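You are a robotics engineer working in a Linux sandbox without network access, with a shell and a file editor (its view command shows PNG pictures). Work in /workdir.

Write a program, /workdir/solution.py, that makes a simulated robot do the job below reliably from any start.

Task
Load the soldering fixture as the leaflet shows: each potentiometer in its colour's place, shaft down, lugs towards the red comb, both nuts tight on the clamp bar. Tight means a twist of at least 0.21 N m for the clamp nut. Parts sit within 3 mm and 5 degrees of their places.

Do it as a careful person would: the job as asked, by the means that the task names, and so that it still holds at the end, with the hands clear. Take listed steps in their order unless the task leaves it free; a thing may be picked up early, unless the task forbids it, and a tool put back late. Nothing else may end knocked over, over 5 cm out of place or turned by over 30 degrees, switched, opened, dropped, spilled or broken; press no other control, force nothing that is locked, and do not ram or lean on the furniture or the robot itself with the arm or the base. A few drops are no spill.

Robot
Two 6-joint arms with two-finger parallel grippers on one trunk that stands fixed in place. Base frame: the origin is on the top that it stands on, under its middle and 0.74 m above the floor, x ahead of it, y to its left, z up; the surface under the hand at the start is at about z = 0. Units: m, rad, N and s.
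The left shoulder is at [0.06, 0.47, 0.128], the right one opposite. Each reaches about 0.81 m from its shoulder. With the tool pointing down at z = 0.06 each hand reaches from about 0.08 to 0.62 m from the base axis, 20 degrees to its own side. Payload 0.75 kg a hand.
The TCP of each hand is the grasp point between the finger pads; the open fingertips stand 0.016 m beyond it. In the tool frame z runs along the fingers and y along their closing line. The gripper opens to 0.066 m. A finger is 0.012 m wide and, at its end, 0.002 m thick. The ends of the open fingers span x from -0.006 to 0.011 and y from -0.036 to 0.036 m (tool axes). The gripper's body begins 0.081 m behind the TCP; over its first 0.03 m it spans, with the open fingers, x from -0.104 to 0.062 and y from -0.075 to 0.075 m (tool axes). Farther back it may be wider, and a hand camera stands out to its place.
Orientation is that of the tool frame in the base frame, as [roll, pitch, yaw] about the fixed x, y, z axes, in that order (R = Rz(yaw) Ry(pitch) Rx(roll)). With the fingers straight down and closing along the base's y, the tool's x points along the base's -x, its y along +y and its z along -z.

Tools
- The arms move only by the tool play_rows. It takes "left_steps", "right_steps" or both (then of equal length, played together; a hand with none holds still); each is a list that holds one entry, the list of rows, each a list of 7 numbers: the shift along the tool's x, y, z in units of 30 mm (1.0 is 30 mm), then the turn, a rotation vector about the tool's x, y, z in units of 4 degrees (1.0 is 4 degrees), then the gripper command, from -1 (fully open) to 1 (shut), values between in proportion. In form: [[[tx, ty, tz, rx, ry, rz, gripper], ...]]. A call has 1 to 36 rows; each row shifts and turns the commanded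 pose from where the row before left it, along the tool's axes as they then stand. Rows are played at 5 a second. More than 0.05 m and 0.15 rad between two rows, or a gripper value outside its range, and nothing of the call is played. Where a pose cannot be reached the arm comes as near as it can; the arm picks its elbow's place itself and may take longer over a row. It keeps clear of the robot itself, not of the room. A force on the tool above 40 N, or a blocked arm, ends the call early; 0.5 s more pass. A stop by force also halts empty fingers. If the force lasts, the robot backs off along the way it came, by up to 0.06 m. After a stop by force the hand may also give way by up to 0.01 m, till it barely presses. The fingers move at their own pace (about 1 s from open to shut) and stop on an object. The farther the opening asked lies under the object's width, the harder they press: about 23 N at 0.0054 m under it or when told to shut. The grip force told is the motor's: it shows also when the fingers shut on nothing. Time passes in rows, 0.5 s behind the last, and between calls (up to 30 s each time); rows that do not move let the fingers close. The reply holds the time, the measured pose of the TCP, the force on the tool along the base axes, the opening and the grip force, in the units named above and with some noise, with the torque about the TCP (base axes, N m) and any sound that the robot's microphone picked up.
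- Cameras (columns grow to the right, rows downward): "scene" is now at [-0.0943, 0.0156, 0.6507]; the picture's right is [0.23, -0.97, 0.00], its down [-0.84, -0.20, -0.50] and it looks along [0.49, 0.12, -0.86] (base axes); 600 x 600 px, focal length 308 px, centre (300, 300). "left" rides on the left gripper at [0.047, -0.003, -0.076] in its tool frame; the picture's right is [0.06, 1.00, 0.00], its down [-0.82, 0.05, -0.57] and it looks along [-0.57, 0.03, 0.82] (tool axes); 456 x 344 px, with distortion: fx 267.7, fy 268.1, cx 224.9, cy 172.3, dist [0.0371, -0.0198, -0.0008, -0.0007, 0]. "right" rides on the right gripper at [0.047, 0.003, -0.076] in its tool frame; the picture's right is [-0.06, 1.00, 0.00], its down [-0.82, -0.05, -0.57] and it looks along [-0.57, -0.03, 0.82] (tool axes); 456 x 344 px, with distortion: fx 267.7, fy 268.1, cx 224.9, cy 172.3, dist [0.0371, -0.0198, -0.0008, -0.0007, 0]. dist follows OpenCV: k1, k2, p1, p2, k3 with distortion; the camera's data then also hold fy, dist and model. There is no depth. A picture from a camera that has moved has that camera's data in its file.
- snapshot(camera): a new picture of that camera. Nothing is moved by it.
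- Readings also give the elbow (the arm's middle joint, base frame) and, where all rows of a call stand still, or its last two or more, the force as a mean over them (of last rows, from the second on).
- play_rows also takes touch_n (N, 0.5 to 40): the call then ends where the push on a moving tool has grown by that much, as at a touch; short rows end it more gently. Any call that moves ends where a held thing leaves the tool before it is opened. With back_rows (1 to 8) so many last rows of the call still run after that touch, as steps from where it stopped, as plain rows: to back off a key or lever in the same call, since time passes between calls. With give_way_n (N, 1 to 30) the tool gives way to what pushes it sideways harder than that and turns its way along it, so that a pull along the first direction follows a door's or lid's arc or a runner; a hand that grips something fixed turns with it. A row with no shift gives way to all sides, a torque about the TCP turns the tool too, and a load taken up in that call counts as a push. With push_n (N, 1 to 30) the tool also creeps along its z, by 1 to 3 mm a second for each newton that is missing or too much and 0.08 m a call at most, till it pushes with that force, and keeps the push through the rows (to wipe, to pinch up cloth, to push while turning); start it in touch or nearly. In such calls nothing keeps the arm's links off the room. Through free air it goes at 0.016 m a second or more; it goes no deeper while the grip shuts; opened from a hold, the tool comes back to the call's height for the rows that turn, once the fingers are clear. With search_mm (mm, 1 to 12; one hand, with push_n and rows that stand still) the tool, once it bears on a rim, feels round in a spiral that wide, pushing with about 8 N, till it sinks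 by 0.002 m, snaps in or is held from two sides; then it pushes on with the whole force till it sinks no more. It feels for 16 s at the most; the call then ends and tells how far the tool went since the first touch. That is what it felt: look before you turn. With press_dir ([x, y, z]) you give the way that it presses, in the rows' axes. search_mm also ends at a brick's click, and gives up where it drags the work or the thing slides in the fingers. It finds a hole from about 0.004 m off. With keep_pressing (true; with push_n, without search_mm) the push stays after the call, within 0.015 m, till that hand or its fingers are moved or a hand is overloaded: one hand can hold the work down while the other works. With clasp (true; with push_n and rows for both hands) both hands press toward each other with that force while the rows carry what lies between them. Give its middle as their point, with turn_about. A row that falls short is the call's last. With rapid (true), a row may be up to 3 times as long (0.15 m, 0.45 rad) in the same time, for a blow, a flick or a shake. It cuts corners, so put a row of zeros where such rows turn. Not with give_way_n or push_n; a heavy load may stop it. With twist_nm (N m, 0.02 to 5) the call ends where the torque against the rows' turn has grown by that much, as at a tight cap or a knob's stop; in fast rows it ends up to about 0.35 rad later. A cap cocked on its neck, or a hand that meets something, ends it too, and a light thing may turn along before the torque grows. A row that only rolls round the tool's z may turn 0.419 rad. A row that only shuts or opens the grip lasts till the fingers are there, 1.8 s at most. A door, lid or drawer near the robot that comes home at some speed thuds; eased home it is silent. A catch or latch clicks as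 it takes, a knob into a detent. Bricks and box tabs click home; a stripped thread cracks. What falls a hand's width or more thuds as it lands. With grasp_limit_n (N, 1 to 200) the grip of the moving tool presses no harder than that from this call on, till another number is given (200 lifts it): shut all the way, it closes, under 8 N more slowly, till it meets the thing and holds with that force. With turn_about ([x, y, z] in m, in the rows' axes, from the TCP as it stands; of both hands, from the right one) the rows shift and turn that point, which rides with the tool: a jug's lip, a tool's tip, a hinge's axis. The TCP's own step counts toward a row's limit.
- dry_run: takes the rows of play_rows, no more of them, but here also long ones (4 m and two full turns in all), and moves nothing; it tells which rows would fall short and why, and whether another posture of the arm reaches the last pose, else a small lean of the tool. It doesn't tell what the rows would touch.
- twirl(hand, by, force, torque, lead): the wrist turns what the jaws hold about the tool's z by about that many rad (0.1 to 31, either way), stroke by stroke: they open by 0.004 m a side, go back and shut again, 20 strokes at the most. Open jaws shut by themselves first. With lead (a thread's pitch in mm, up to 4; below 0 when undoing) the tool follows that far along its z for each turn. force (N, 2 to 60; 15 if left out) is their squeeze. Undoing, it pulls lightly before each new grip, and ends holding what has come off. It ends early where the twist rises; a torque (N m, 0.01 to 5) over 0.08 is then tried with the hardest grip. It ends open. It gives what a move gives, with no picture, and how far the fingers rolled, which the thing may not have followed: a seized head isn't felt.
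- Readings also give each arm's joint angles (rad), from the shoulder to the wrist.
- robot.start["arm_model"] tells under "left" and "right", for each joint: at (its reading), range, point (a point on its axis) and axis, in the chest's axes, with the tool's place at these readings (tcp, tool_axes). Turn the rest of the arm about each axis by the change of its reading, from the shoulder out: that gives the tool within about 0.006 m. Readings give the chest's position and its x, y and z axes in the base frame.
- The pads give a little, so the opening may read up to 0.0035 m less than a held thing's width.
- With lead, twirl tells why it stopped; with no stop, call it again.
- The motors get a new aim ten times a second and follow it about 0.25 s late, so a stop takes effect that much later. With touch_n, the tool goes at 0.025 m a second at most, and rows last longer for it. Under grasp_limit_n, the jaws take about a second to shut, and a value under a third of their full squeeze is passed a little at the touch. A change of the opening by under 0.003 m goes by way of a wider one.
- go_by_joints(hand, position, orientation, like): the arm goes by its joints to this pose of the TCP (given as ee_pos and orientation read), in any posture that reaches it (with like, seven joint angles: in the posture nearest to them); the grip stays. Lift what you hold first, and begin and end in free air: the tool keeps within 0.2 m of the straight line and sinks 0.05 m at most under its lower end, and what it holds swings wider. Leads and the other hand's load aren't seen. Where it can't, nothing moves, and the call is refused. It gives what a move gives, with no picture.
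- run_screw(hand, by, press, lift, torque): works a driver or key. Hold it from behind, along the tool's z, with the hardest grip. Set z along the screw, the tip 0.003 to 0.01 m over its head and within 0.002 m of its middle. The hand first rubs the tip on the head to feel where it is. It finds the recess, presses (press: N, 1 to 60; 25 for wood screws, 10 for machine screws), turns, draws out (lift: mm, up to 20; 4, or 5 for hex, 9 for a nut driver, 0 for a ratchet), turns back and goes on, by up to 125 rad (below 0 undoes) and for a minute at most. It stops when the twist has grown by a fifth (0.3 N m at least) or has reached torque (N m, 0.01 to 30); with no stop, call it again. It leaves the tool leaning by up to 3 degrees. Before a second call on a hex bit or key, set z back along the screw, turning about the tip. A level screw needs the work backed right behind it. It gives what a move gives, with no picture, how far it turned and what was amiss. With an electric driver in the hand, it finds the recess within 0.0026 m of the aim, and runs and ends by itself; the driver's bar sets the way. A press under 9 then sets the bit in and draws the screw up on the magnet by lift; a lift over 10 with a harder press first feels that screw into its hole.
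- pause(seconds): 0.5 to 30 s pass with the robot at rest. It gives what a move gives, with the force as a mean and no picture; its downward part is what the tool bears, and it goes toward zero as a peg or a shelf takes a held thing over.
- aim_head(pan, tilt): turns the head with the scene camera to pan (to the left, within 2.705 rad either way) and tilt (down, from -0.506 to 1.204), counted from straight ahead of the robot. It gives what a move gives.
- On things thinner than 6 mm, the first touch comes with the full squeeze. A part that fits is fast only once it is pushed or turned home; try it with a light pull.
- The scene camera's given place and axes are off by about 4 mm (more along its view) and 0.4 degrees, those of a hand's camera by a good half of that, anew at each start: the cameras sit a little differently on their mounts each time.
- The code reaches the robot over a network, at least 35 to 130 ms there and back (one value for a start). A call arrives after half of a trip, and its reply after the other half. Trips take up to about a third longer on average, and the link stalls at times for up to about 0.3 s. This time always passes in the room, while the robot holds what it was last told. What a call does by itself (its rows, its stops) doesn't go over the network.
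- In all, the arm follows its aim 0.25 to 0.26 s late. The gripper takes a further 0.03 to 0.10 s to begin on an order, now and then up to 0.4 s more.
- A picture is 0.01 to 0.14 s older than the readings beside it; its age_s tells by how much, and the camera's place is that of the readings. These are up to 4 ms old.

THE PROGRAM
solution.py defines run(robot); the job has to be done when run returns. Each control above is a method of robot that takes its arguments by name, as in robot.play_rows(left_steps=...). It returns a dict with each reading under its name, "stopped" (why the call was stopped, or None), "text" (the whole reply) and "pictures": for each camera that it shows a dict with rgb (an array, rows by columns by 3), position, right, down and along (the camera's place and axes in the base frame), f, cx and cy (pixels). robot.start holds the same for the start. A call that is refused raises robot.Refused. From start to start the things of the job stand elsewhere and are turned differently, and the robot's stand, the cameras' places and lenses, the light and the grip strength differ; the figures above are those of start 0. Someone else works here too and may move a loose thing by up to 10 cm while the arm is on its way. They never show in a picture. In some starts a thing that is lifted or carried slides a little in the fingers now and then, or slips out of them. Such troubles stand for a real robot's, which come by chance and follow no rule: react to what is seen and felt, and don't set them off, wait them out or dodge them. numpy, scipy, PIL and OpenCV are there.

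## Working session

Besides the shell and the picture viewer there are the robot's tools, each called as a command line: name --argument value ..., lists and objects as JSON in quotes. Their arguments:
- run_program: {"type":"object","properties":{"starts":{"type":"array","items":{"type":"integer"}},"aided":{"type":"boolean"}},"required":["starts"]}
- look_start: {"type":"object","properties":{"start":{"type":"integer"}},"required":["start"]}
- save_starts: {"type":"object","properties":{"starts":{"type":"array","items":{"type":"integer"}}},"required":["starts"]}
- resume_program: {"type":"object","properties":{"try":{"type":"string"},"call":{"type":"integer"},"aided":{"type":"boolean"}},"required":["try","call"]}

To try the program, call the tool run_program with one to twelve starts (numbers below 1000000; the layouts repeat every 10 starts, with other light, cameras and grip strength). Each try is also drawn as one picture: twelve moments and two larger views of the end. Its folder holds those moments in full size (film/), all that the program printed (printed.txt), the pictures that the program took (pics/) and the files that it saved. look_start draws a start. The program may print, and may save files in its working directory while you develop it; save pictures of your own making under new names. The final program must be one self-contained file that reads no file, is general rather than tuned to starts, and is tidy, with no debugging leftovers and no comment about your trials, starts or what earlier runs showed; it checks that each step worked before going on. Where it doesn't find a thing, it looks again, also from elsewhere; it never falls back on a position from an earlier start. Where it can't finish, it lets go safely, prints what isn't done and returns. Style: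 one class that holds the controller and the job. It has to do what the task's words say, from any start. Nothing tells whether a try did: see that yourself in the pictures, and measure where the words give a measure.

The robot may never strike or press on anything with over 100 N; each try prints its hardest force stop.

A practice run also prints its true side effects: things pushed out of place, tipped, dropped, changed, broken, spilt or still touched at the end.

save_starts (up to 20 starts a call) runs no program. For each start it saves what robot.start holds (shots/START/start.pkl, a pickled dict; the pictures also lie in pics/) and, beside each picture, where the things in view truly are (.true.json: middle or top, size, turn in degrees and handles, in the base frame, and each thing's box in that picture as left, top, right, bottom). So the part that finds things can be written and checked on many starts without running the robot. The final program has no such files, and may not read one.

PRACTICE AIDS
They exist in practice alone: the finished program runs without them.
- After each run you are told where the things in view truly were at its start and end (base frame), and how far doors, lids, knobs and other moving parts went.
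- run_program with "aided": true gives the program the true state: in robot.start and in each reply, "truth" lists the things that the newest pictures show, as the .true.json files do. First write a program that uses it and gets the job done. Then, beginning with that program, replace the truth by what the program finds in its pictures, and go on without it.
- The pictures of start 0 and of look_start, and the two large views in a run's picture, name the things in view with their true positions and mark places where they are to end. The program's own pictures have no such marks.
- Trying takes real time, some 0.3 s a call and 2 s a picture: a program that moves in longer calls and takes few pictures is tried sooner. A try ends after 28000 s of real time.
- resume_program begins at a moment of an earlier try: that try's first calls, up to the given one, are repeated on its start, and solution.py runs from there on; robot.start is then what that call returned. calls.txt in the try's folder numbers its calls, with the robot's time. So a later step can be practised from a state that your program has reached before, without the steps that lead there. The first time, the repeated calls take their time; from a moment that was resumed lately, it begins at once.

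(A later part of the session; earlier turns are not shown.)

```bash
cd /workdir && wc -l src/*.py && cat src/00_head.py src/10_shapes.py src/20_class.py
```

```text
   122 src/00_head.py
   228 src/10_shapes.py
   469 src/20_class.py
   292 src/25_find.py
   148 src/30_motion.py
   121 src/35_plan.py
   142 src/40_look.py
   526 src/50_handle.py
   208 src/60_job.py
  2256 total
"""Load the soldering fixture: nest bar, comb, eight potentiometers, clamp bar and two nuts.

The arms' readings are too coarse for these fits, so one Kalman state holds the arms' calibration,
the cameras' mounts and the pose of every part, and each picture refines it by matching the parts'
outlines. The joints are driven against their friction to the angles that this state asks for.
"""
from collections import Counter, defaultdict, namedtuple
from contextlib import suppress
from functools import lru_cache
from itertools import islice, product, takewhile
from types import SimpleNamespace

import cv2
import numpy as np
from scipy.sparse.csgraph import dijkstra
from scipy.spatial import ConvexHull
from scipy.spatial.transform import Rotation

MM = 0.001
DEG = np.pi / 180
SIDE = {"left": 1, "right": -1}
UPPER_ARM, ELBOW_OFFSET, FOREARM, WRIST_TO_TCP = 0.3, 0.05955, 0.3, 0.1997
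FULL_OPENING = 0.066
GAMMA = 1.6  # an edge lies true in about linear light, where the cameras blur it
LIFTING_REACH, LOWERING_REACH = 0.51, 0.56  # from the shoulder, with the heavy nest bar

# Fixture frame, in mm: origin on the table midway between the studs, x along the bars, -y to the comb.
PLATE_TOP, STUD_X, STUD_TOP = 12, 142, 67
PIN_X, PIN_Y, PIN_TOP = 124, -65.4, 24
NEST_TOP, SHAFT, POT_TOP, CLAMP_TOP = 22, 20, 32, 14
BODY = np.array([0, 0, 26 * MM])  # the middle of a potentiometer's body, from the end of its shaft
PLACES_X = (np.arange(8) - 3.5) * 31
PLACE_COLOURS = ("green", "green", "blue", "green", "blue", "blue", "green", "blue")
BENCH_X, BENCH_Y = (-460, 450), (-400, 290)
COLOURS = ("green", "blue")
BARS = ("nest", "comb", "clamp")
ENDS = (-1, 1)
WIDTH = {"nest": 28, "comb": 14, "clamp": 14, "nut": 29.4, "green": 16, "blue": 16}
HEIGHT = {"nest": NEST_TOP, "comb": 28, "clamp": CLAMP_TOP}
KNURL, PITCH = 0.6 * MM, 1 * MM
LEANS = (0, 10, -10, 20, -20, 30, -30, 40, -40)

# What a hand does with a part: brings it to its seat, sets it on a spot, drags it along a way, or else turns it over.
Move = namedtuple("Move", "hand grasp seat spot way", defaults=[None] * 3)


def frame(position=(0, 0, 0), turn=(0, 0, 0)):
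    pose = np.eye(4)
    pose[:3, :3] = cv2.Rodrigues(np.asarray(turn, float))[0]
    pose[:3, 3] = position
    return pose


def shift(x=0.0, y=0.0, z=0.0):
    return frame((x, y, z))


def spin(x=0.0, y=0.0, z=0.0):
    return frame(turn=(x, y, z))


def inverse(pose):
    back = np.eye(4)
    back[:3, :3] = pose[:3, :3].T
    back[:3, 3] = -pose[:3, 3] @ pose[:3, :3]
    return back


def apply(pose, points):
    return np.asarray(points) @ pose[:3, :3].T + pose[:3, 3]


def turn_of(pose):
    return Rotation.from_matrix(pose[:3, :3]).as_rotvec()


def yaw_of(pose):
    return np.arctan2(pose[1, 0] - pose[0, 1], pose[0, 0] + pose[1, 1])


def lean_of(pose):
    """How far a tool pose is from pointing straight down."""
    return np.arccos(np.clip(-pose[2, 2], -1, 1))


def twist_of(pose):
    return np.r_[pose[:3, 3], turn_of(pose)]


def in_units(spread):
    """Three lengths in mm and three angles in degrees, in m and rad."""
    return np.multiply(spread, [MM] * 3 + [DEG] * 3)


def ramp(rows):
    """Shares of a move, row by row, with a gentle start and end."""
    count = np.arange(int(np.ceil(rows)) + (2 if rows > 1 else 0) or 1)
    steps = np.minimum(np.minimum(count, count[::-1]) + 1, 3)
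    return np.cumsum(steps) / steps.sum()


def wrap(angle):
    return (angle + np.pi) % (2 * np.pi) - np.pi


def unit(vectors):
    return vectors / np.maximum(np.linalg.norm(vectors, axis=-1, keepdims=True), 1e-12)


def adjoint(pose):
    """Maps a small shift and turn in the pose's own axes to a twist about the outer origin."""
    matrix = np.zeros((6, 6))
    matrix[:3, :3] = matrix[3:, 3:] = pose[:3, :3]
    matrix[:3, 3:] = np.cross(pose[:3, 3], pose[:3, :3].T).T
    return matrix


def tool_down(position, heading, lean=0.0):
    """Tool pose with the camera looking towards `heading` and the fingers leaning that way."""
    return frame(position, (0, 0, heading)) @ spin(y=np.pi - lean)


def box(x, y, z, bevel=0.0):
    """Corner points of a box given by its three spans, its edges rounded by `bevel`."""
    corners = np.array([(a, b, c) for a in x for b in y for c in z], float)
    if not bevel:
        return corners
    outward = np.sign(corners - corners.mean(axis=0))
    arcs = unit(np.array([(a, b, c) for a in (0, 1) for b in (0, 1) for c in (0, 1)][1:], float))
    return (corners[:, None] + bevel * outward[:, None] * (arcs - 1)).reshape(-1, 3)


def cylinder(x, y, z, diameter):
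    angles = np.arange(24) * np.pi / 12
    return np.array([(x + diameter / 2 * np.cos(a), y + diameter / 2 * np.sin(a), h) for a in angles for h in z])


def disc(x, y, z, diameter):
    return cylinder(x, y, (z - 0.01, z + 0.01), diameter)


def bulk(boxes, spacing=4):
    """A body for clearance checks: its boxes (given as low and high corner in mm) and points along their edges."""
    boxes = np.array(boxes, float)
    cloud = [np.roll((value, a, b), axis) for low, high in boxes for axis in range(3)
             for value in np.linspace(low[axis], high[axis], int((high - low)[axis] / spacing) + 2)
             for a in (low[axis - 2], high[axis - 2]) for b in (low[axis - 1], high[axis - 1])]
    return SimpleNamespace(boxes=boxes * MM, cloud=np.unique(cloud, axis=0) * MM)


def shape(solids, marks=(), unseen=(), above=-np.inf, spacing=4):
    """A part's bulk with samples of its edges. Solids and marks are (points in mm, tone) and convex."""
    samples, tones, owners = [], [], []
    for index, (points, tone) in enumerate([*solids, *marks]):
        hull = ConvexHull(points)
        normals = hull.equations[:, :3]
        for face, (corners, neighbours) in enumerate(zip(hull.simplices, hull.neighbors)):
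            for opposite, other in enumerate(neighbours):
                a, b = points[np.delete(corners, opposite)] * MM
                if other > face and normals[face] @ normals[other] < 0.9999 and max(a[2], b[2]) > above:
                    count = int(np.ceil(np.linalg.norm(b - a) / MM))
                    samples += [(a + (b - a) * (k + 0.5) / count, (b - a) / count, normals[face], normals[other])
                                for k in range(count)]
                    tones += [tone] * count
                    owners += [index if index < len(solids) else -1] * count
    model = bulk([(p.min(axis=0), p.max(axis=0)) for p in [points for points, _ in solids] + list(unseen)], spacing)
    model.at, model.along, model.face_a, model.face_b = np.array(samples).transpose(1, 0, 2)
    model.tone, model.owner, model.rank = np.array(tones), np.array(owners), np.arange(len(tones)) * 0.618034 % 1
    return model


def section(bar, quarter):
    """The width and height of a bar that has been rolled by so many quarter turns."""
    return np.roll([WIDTH[bar], HEIGHT[bar]], quarter) * MM


def rolled(bar, quarter):
    """A bar's pose when it lies on the table at the origin, rolled by so many quarter turns."""
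    return shift(z=section(bar, quarter)[1] / 2) @ spin(x=quarter * np.pi / 2) @ shift(z=-HEIGHT[bar] * MM / 2)


def quarter_of(up):
    """By how many quarter turns a bar is rolled, from the way up in its own axes."""
    return round(np.arctan2(up[1], up[2]) / (np.pi / 2)) % 4


def part_shapes():
    def holes(places, z, diameter):
        return [(disc(x, 0, z, diameter), "dark") for x in places]

    studs, pins, nest = (-STUD_X, STUD_X), (-PIN_X, PIN_X), box((-153, 153), (-14, 14), (0, NEST_TOP))
    nest_marks = holes(PLACES_X[:-1], NEST_TOP, 7.2) + holes(studs, NEST_TOP, 6.4) + [
        (box((x - 1.5, x + 1.5), (-13.5, -9.5), (NEST_TOP, 25)), "dark") for x in np.add.outer(PLACES_X, (-8.8, 8.8)).flat]
    shapes = {
        "plate": shape([(box((-160, 160), (-87.5, 36.5), (0, PLATE_TOP)), "dark")],
                       unseen=[cylinder(s * STUD_X, 0, (PLATE_TOP, STUD_TOP), 6) for s in ENDS]
                       + [cylinder(s * PIN_X, PIN_Y, (PLATE_TOP, PIN_TOP), 6) for s in ENDS]
                       + [box((-182, 182), (-37.5, -13.5), (0, 6))]),
        "nest": shape([], nest_marks, unseen=[nest]),
        "comb": shape([(box((-133, 133), (-7, 7), (0, 22)), "red")]
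                      + [(box((x - 12.5, x + 12.5), (-7, 7), (20, 28), 1), "red") for x in PLACES_X[1:] - 15.5],
                      holes(pins, 22, 6.6) + holes(pins, 0, 6.6), spacing=6),
        "clamp": shape([(box((-153, 153), (-7, 7), (0, CLAMP_TOP)), "orange")],
                       holes(studs, CLAMP_TOP, 6.7) + holes(studs, 0, 6.7)),
        "nut": shape([(cylinder(0, 0, (3.5, 15), 29.4), "dark")], [(disc(0, 0, 15, 6.4), "dark")],
                     unseen=[cylinder(0, 0, (0, 3.5), 16)]),
        "rack": shape([(box((-52, 52), (-100, 100), (0, 24)), "wood")]),
        "leaflet": shape([(box((-213, 213), (0, 3), (0, 302)), "pale")], spacing=12),
    }
    for quarter in range(4):
        width, height = section("nest", quarter)
        face = apply(inverse(rolled("nest", quarter)), box((-0.153, 0.153), (-width / 2, width / 2), (height - 1e-5, height))) / MM
        shapes["nest", quarter] = shape([], nest_marks + holes(PLACES_X, 0, 7.2) + holes(studs, 0, 6.4) + [(face, "shiny")], [nest])
    for colour in COLOURS:
        shapes[colour] = shape([(box((-8, 8), (-8, 8), (SHAFT, POT_TOP), 1.5), colour)],
                               [(disc(0, 0, POT_TOP, 10), "not " + colour)],
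                               unseen=[cylinder(0, 0, (0, SHAFT), 6), box((-6.5, 6.5), (-20, -8), (20, 21.5))])
    for s in ENDS:
        corners = [(2.6 + x * (5.2 + 0.2 * up), s * y, 16 - up)
                   for x in ENDS for up in (0, 36) for y in (0.04 * up, 0.5 + 0.44 * up)]
        shapes[f"finger{s}"] = shape([(np.array(corners), "dark")], above=0)
    return shapes


@lru_cache
def gripper_bulk(opening):
    """The fingers, rails, camera, bracket and wrist in the tool frame, for an opening in mm."""
    steps = (0, 4, 9, 14, 21, 30, 41, 54, 70, 97)
    fingers = [np.sort([(-2.8 - 0.2 * up, s * opening / 2, 16 - up),
                        (8 + 0.2 * up, s * (opening / 2 + min(1.5 + 0.43 * up, 34)), 16 - start)], axis=0)
               for s in ENDS for start, up in zip(steps, steps[1:])]
    return bulk(fingers + [((-32, -75, -108), (32, 75, -79)), ((25, -28, -115), (65, 28, -62)),
                           ((-106, -32, -170), (0, 32, -79)), ((-45, -45, -240), (45, 45, -105))], 400)


def grasp_at(pinch, depth, width, cost, makeshift=False, middle=2.6):
    """A way to hold a part: the tool's pose in the part's frame, the point pinched, the width there, and a cost.
    A makeshift one will do to move the part, but not to fit it."""
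    return SimpleNamespace(pose=pinch @ shift(-middle * MM, 0, -depth * MM), pinch=pinch, width=width, cost=cost, makeshift=makeshift)


def bar_grasps(bar, places):
    """Ways to hold a bar across, at these places along it and however it is rolled; at its middle only upright.
    Beside the middle the wrist best leans outwards, where it leaves room for the other hand."""
    found = []
    for quarter, x, heading, lean in product(range(4), places, (0, 180), LEANS):
        width, height = section(bar, quarter)
        pinch = inverse(rolled(bar, quarter)) @ tool_down((x * MM, 0, min(13 * MM, height - 3 * MM)), heading * DEG, lean * DEG)
        if x or not quarter:
            found.append(grasp_at(pinch, 9, width, bool(x) * (3 + abs(x) / 15 + abs(4 * pinch[0, 2] * np.sign(x) + 1.5)), bool(x)))
    return found


@lru_cache
def grasps(kind):
    """The ways to lift a part."""
    if kind in BARS:
        return [grasp for grasp in bar_grasps(kind, (0, -15.5, 15.5)) if grasp.pinch[0, 2] * grasp.pinch[0, 3] < 1e-6]
    if kind == "nut":
        return [grasp_at(tool_down((0, 0, 12 * MM), heading * DEG, lean * DEG), 9, WIDTH[kind] * MM, 0, middle=0)
                for heading, lean in product(range(0, 360, 30), LEANS)]
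    ways, found = [*product(range(0, 360, 90), (*range(-170, 190, 10), -45, 45)), *product(range(45, 360, 90), LEANS)], []
    for (heading, lean), (height, depth, cost) in product(ways, [(27.5, 11.5, 0), (28, 14, 1), (24, 14, 1.2)]):
        over_lugs, cornerwise = heading % 180 != 90, heading % 90 > 0
        pinch = tool_down((0, 0, (height + 2.5 * over_lugs * np.sin(lean * DEG) ** 2) * MM), heading * DEG, lean * DEG)
        grasp = grasp_at(pinch, depth, WIDTH[kind] * MM, cost + 0.7 * over_lugs + 4 * cornerwise, cornerwise)
        if not over_lugs or apply(grasp.pose, box((-2.8, 8), (0, 0), (-20, 16)) * MM)[:, 2].min() >= 22.5 * MM:
            found.append(grasp)
    return found


def pot_rests():
    """The turns in which a potentiometer stays on a level surface; in the last it barely does."""
    return [spin(y=s * np.pi / 2) for s in ENDS] + [spin(x=tilt * DEG) for tilt in (0, 50, -90, 180, 130)]


def pot_surface():
    """Points on a potentiometer with their normals, areas and looks: body, disc, lug board, shaft or lug."""
    grid = np.arange(-7, 8, 2)
    patches = []
    for s, a, b in product(ENDS, grid, grid):
        patches.append(((a, b, 26 + 6 * s), (0, 0, s), 4, 0 if np.hypot(a, b) > 4 + s else 2 - s))
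        if abs(b) < 6:
            patches += [((8 * s, a, 26 + b), (s, 0, 0), 4, 0), ((a, 8 * s, 26 + b), (0, s, 0), 4, 0)]
    for s, x, y in product(ENDS, (-5, -2.5, 0, 2.5, 5), (-9.1, -10.7, -12.5, -14.5, -16.3, -19.5)):
        on_board = y > -13 and (x % 5 or y != -10.7)
        if on_board or x % 5 == 0:
            patches.append(((x, y, 20.7 + 0.7 * s), (0, 0, s), 5, 2 if on_board else 4))
    patches += [((x, -13, 20.7), (0, -1, 0), 7, 2) for x in (-5, -2.5, 0, 2.5, 5)]
    for angle, z in product(np.arange(8) * np.pi / 4, range(1, SHAFT, 2)):
        patches.append(((3 * np.cos(angle), 3 * np.sin(angle), z), (np.cos(angle), np.sin(angle), 0), 4.7, 3))
    points, normals, areas, looks = map(np.array, zip(*patches))
    return SimpleNamespace(points=points * MM - BODY, normals=normals, areas=areas * MM ** 2, looks=looks)


def tone_of(rgb, tone):
    """A value that is about one higher on a surface of this tone than beside it."""
    red, green, blue = rgb[..., 0], rgb[..., 1], rgb[..., 2]
    if tone.startswith("not "):
        return -tone_of(rgb, tone[4:])
    if tone == "blue":
        return 2 * (blue - red) / (blue + red + 20)
    if tone == "green":
        return 3.5 * (2 * green - red - blue) / (2 * green + red + blue + 40)
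    if tone == "red":
        return 2 * (red - green) / (red + green + 20)
    if tone == "orange":
        return 1.8 * (red - blue) / (red + blue + 20)
    if tone == "wood":
        return 3 * (red - blue) / (red + blue + 20)
    if tone in ("pale", "shiny"):
        return np.log(red + 8) * (1 if tone == "pale" else 3)
< truncated lines 324-598 >
...tack([x * radial + 2 * p1 * x * y + p2 * (r2 + 2 * x * x),
                         y * radial + 2 * p2 * x * y + p1 * (r2 + 2 * y * y)], axis=-1)
        return bent * view.focal + view.centre

    def on_level(self, view, pixels, height):
        """Where the rays through these pixels meet a level plane."""
        flat = cv2.undistortPoints(((np.reshape(pixels, (-1, 1, 2)) - view.centre) / view.focal), np.eye(3), view.lens)
        eye = self.eye(view)
        rays = np.pad(flat[:, 0], ((0, 0), (0, 1)), constant_values=1) @ eye[:3, :3].T
        return eye[:3, 3] + rays * ((height - eye[2, 3]) / np.minimum(rays[:, 2:], -1e-3))

    def free_pixels(self, view, margin=3):
        """The part of a picture that the camera's own fingers leave free."""
        free = np.ones(view.rgb.shape[:2], np.uint8)
        if view.camera in SIDE:
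            to_camera = inverse(self.mount(view.camera))
            for s in (-1, 1):
                corners = np.array([(16.5, 20, -28), (8, 0, 16), (-2.8, 0, 16), (-15, 2, -40)]) * MM
                corners[:, 1] = s * (corners[:, 1] + self.arms[view.camera].opening / 2)
                outer, near, far, inner = self.pixels(view, apply(to_camera, corners))
                knuckle = near + (outer - near) * 46 / max(outer[1] - near[1], 1)
                outline = [near, far, far + 4 * (inner - far), (228 + s * 500, 700), knuckle + (s * 500, -15), knuckle]
                cv2.fillPoly(free, [np.int32(outline)], 0)
        return cv2.erode(free, np.ones((2 * margin + 1,) * 2, np.uint8), borderValue=0)

    def arm_bodies(self, hand, q=None, opening=None):
        """(pose, bulk) of an arm's upper arm, forearm and gripper."""
        q = self.arms[hand].q if q is None else q
        _, shoulder, elbow, *_ = self.footing(hand) @ self.links(hand, q + self.value(hand)[:6])
        opening = self.arms[hand].opening if opening is None else opening
        return [(shoulder, self.UPPER_ARM_BULK), (elbow, self.FOREARM_BULK),
                (self.tool(hand, q), gripper_bulk(round(opening / MM)))]

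    def bodies(self, skip):
        """(pose, bulk) of all that is known but the arms and things named in `skip`."""
        vague = set(self.unexamined()) - set(BARS)
        found = [(self.pose(name), self.UNKNOWN_POT_BULK if name in vague else self.shapes[thing.kind])
                 for name, thing in self.things.items() if name not in skip]
        found += [(np.eye(4), self.TRUNK_BULK)] + [(self.footing(side) @ shift(*arm.shoulder[:2]), self.BASE_BULK)
                                                   for side, arm in self.arms.items()]
        return found + [body for hand in SIDE if hand not in skip for body in self.arm_bodies(hand)]

    def hidden(self, origin, points, skip):
        """Which of these points in the room lie behind a known thing or an arm."""
        covered = np.zeros(len(points), bool)
        for pose, body in self.bodies(skip):
            to_local = inverse(pose)
            boxes = body.boxes + np.array([[0.6], [-0.6]]) * MM
            covered |= crossings(apply(to_local, origin), apply(to_local, points), boxes).min(axis=1) < 0.999
        return covered

    def uncovered(self, view, skip=()):
        """The pixels that no arm or known thing covers, but for those in `skip`."""
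        free, to_camera = self.free_pixels(view), inverse(self.eye(view))
        for pose, body in self.bodies([view.camera, *skip]):
            for corners in body.boxes:
                points = apply(to_camera @ pose, box(*corners.T))
                if points[:, 2].min() < 0.01 < points[:, 2].max():
                    points = apply(to_camera @ pose, bulk([corners / MM], 15).cloud)
                if len(points := points[points[:, 2] > 0.01]):
                    cv2.fillConvexPoly(free, cv2.convexHull(np.int32(self.pixels(view, points).round())), 0)
        return free

    # ------------------------------------------------------------------ matching outlines

    def outline(self, view, name):
        """The visible outline of a thing: pixels, outward normals and how the unknowns move them."""
        thing = self.things[name]
        model, eye = self.shapes[thing.kind], self.eye(view)
        relative = inverse(eye) @ self.pose(name)
        origin = inverse(relative)[:3, 3]
        if name == "nest" and ((quarter := quarter_of(unit(origin * (0, 1, 1)) + self.pose(name)[2, :3])) or not thing.examined):
            model = self.shapes["nest", quarter]
        sight = model.at - origin
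        index = np.flatnonzero(np.sum(sight * model.face_a, 1) * np.sum(sight * model.face_b, 1) < 0)
        points = apply(relative, model.at[index])
        pixel = self.pixels(view, points)
        along = self.pixels(view, apply(relative, model.at[index] + model.along[index])) - pixel
        outward = unit(np.cross(sight[index], model.along[index]))
        outward *= np.sign(np.sum(outward * (model.face_a + model.face_b)[index], 1))[:, None]
        outward *= np.linalg.norm(sight[index], axis=1)[:, None] / view.focal[0]
        beside = model.at[index] + 1.5 * outward
        free = self.free_pixels(view) if not thing.kind.startswith("finger") else np.pad(
            np.ones(np.subtract(view.rgb.shape[:2], 8)), 4)
        column, row = np.clip(pixel.round(), 0, np.subtract(free.shape[::-1], 1)).astype(int).T
        keep = (points[:, 2] > 0.02) & (free[row, column] > 0) & (model.rank[index] < np.linalg.norm(along, axis=1) / 2)
        behind = crossings(origin, model.at[index] + 0.4 * outward, model.boxes + np.array([[0.05], [-0.05]]) * MM)
        behind[model.owner[index, None] == np.arange(len(model.boxes))] = np.inf
        keep &= behind.min(axis=1) > np.where(model.owner[index] < 0, max(0.98, 1 - 0.008 / np.linalg.norm(origin)), 2)
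        if thing.kind in COLOURS:
            keep &= (model.owner[index] >= 0) | (unit(sight[index])[:, 2] < -0.45)
        keep[keep] = ~self.hidden(eye[:3, 3], apply(self.pose(name), beside[keep]), [view.camera, name, *self.unexamined()])
        index, points, pixel = index[keep], points[keep], pixel[keep]
        normal = unit(along[keep][:, ::-1] * (1, -1))
        normal *= np.sign(np.sum(normal * (self.pixels(view, apply(relative, beside[keep])) - pixel), 1))[:, None]
        pull = np.column_stack([normal, -np.sum(normal * points[:, :2], 1) / points[:, 2]]) * view.focal[0] / points[:, 2:]
        return SimpleNamespace(name=name, view=view, pixel=pixel, normal=normal, tone=model.tone[index],
                               crosswise=np.abs(unit(model.along[index])[:, 0]) < 0.5,
                               rough=np.hypot(1, KNURL * (thing.kind == "nut") * view.focal[0] / points[:, 2]),
                               rows=np.hstack([pull, np.cross(points, pull)]),
                               twists=adjoint(inverse(eye)) @ (self.thing_twists(name) - self.eye_twists(view)))

    def scan(self, edge, reach):
        """Reads the picture across each outline point: offsets, how well a sharp edge fits there, and its steepness."""
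        offsets = np.arange(-reach - 5, reach + 5.1, 0.5)
        grid = edge.pixel[:, None] + offsets[:, None] * edge.normal[:, None]
        sideways = 0.7 * edge.normal[:, None, ::-1] * (1, -1)
        rgb = sum(cv2.remap(edge.view.rgb, np.float32(grid + k * sideways), None, cv2.INTER_LINEAR,
                            borderMode=cv2.BORDER_REPLICATE) for k in (-1, 0, 1)) / 3
        light = (rgb / 140) ** GAMMA
        fits = np.zeros((len(grid), len(offsets) - 18))
        for tone in set(edge.tone):
            level = tone_of(rgb[edge.tone == tone], tone)
            step, slope = level[:, 6:-12] - level[:, 12:-6], level[:, :-18] - level[:, 18:]
            if tone == "shiny":
                step, slope = np.where(step < 0, -0.8, 1) * [step, slope]
            fits[edge.tone == tone] = step - np.maximum(slope - step, 0) * 0.6
        if not self.things[edge.name].kind.startswith("finger"):
            fits *= cv2.remap(self.free_pixels(edge.view, 2), np.float32(grid[:, 9:-9]), None, cv2.INTER_NEAREST)
        return offsets[9:-9], fits, np.linalg.norm(light[:, 10:-8] - light[:, 8:-10], axis=2)

    def find_edges(self, edge, limit):
        """Sets each outline point's distance to the edge that it most likely is, and the trust in that."""
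        spread = np.sqrt(np.sum(edge.rows @ (edge.twists @ self.covariance @ edge.twists.T) * edge.rows, 1))
        spread = np.maximum(np.minimum(spread, limit), edge.rough)
        offsets, fits, steep = self.scan(edge, int(2.5 * spread.max() + 1))
        peak = np.zeros(steep.shape, bool)
        peak[:, 1:-1] = (steep[:, 1:-1] >= steep[:, :-2]) & (steep[:, 1:-1] > steep[:, 2:])
        fits = cv2.dilate(fits, np.ones((1, 5)))
        score = peak * np.clip(fits, 0, 0.8) * np.exp(-0.25 * (offsets / spread[:, None]) ** 2)
        rows, best = np.arange(len(score)), np.clip(score.argmax(axis=1), 1, len(offsets) - 2)
        before, at, after = (steep[rows, best + k] for k in (-1, 0, 1))
        edge.gap = offsets[best] + 0.25 * np.clip((before - after) / np.minimum(before - 2 * at + after, -1e-6), -1, 1)
        edge.trust = peak[rows, best] * np.clip(fits[rows, best] * 4 - 0.6, 0, 1)
        edge.spread = spread

    def search(self, edges):
        """Moves the state to the best of many draws from its uncertainty, for outlines that may be far off."""
        values, vectors = np.linalg.eigh(self.covariance)
        root = vectors * np.sqrt(np.maximum(values, 0))
        moves = [edge.rows @ edge.twists @ root for edge in edges]
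        _, sizes, basis = np.linalg.svd(np.vstack(moves), full_matrices=False)
        basis = basis[sizes > 0.7 * np.sqrt(sum(map(len, moves)))]
        if not len(basis):
            return
        moves = [move @ basis.T for move in moves]
        scans = [self.scan(edge, int(min(3.5 * np.linalg.norm(move, axis=1).max() + 3, 70))) for edge, move in zip(edges, moves)]
        draws, width = self.random.normal(size=(1500, len(basis))) * 1.2, 1.0
        for _ in range(7):
            score = -0.004 * np.sum(draws ** 2, axis=1)
            for move, (offsets, fits, _) in zip(moves, scans):
                blur = max(0.6 * width * np.sqrt(np.mean(np.sum(move ** 2, 1))), 1)
                thin = slice(None, None, len(move) // 120 + 1)
                field = cv2.GaussianBlur(np.clip(fits[thin], 0, 0.7), (int(3 * blur) * 2 + 1, 1), blur) * max(blur / 3, 1)
                place = np.clip((draws @ move[thin].T - offsets[0]) * 2, 0, len(offsets) - 1).round().astype(int)
                score += field[np.arange(len(field)), place].mean(axis=1) * len(move) / sum(map(len, moves))
            best = draws[np.argsort(-score)[:30]]
            width *= 0.55
            draws = np.vstack([best, np.repeat(best, 25, axis=0) + self.random.normal(size=(750, len(basis))) * width * 0.6])
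        self.state = self.state + root @ (best[0] @ basis)

    def outlines(self, views, names):
        found = [self.outline(view, name) for view in views for name in names if self.in_sight(view, name)]
        return [edge for edge in found if len(edge.pixel) >= 10]

    def in_sight(self, view, name):
        if view.camera == "scene" and self.things[name].kind in COLOURS:
            return False
        points = apply(inverse(self.eye(view)) @ self.pose(name), self.shapes[self.things[name].kind].at[::7])
        pixels = self.pixels(view, points[points[:, 2] > 0.02])
        return np.any(np.all((pixels > 0) & (pixels < view.rgb.shape[1::-1]), axis=1))

    def refine(self, views, names, prior):
        """One robust Kalman update from the outlines; returns the new covariance and each thing's matching share."""
        spread = self.covariance
        edges, posterior = [], spread
        for limit in (4, 3, 1.5, 1):
            edges = self.outlines(views, names)
            for edge in edges:
                self.find_edges(edge, limit)
            origin = self.state.copy()
            for cut in (2.5, 1.6, 1.0, 1.0):
                information, pull = np.zeros_like(spread), np.zeros(len(prior))
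                for edge in edges:
                    edge.miss = edge.gap - edge.rows @ (edge.twists @ (self.state - origin))
                    weight = edge.trust * np.clip(1 - (edge.miss / (cut * (edge.spread + 0.3))) ** 2, 0, 1) ** 2
                    weight /= edge.view.noise ** 2 * (1 + len(weight) / 80)
                    bias = np.column_stack([edge.normal, np.ones(len(weight))]) * edge.view.bias
                    weighted = edge.rows.T * weight
                    weighted -= weighted @ bias @ np.linalg.solve(np.eye(3) + bias.T * weight @ bias, bias.T * weight)
                    information += edge.twists.T @ (weighted @ edge.rows) @ edge.twists
                    pull += edge.twists.T @ (weighted @ (edge.gap + edge.rows @ (edge.twists @ (origin - prior))))
                posterior = np.linalg.solve(np.eye(len(prior)) + spread @ information, spread)
                self.state = prior + posterior @ pull
        self.edges = edges
        return (posterior + posterior.T) / 2, {name: self.share([edge for edge in edges if edge.name == name])
                                               for name in dict.fromkeys(edge.name for edge in edges)}

    def share(self, edges):
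        """The share of one thing's outline that matches; a bar's long edges do not make up for its ends."""
        hits = np.concatenate([(edge.trust > 0.2) & (np.abs(edge.miss) < edge.rough) for edge in edges])
        ends = hits[np.concatenate([edge.crosswise for edge in edges])]
        return min(hits.mean(), ends.mean() + 0.25 if self.things[edges[0].name].kind in BARS and len(ends) > 12 else 1)

    def fit(self, views, names, *searches):
        """Refines the state from these pictures, after a wide search for each group of things in `searches`.

        Returns the matching share of each thing in sight. Things that match badly leave the state as it is.
        """
        prior = self.state.copy()
        for group in searches:
            if edges := self.outlines(views, group):
                self.search(edges)
        covariance, match = self.refine(views, names, prior)
        good = [name for name in match if match[name] >= self.MATCH]
        if not good:
            self.state, covariance = prior, self.covariance
        elif len(good) < len(match):
            covariance, again = self.refine(views, good, prior)
            match.update(again)
        self.covariance = covariance
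        return match

    def fit_fingers(self, view):
        """Finds how the hand's camera sits, from the open fingers."""
        names = [f"finger{s}" for s in (-1, 1)]
        for name, s in zip(names, (-1, 1)):
            self.put(name, name, shift(y=s * self.arms[view.camera].opening / 2), [0.1, 0.1, 0.1, 0.2, 0.2, 0.2], view.camera)
        match = self.fit([view], names, names)
        for name in names:
            self.forget(name)
        return min(match.values(), default=0)
```

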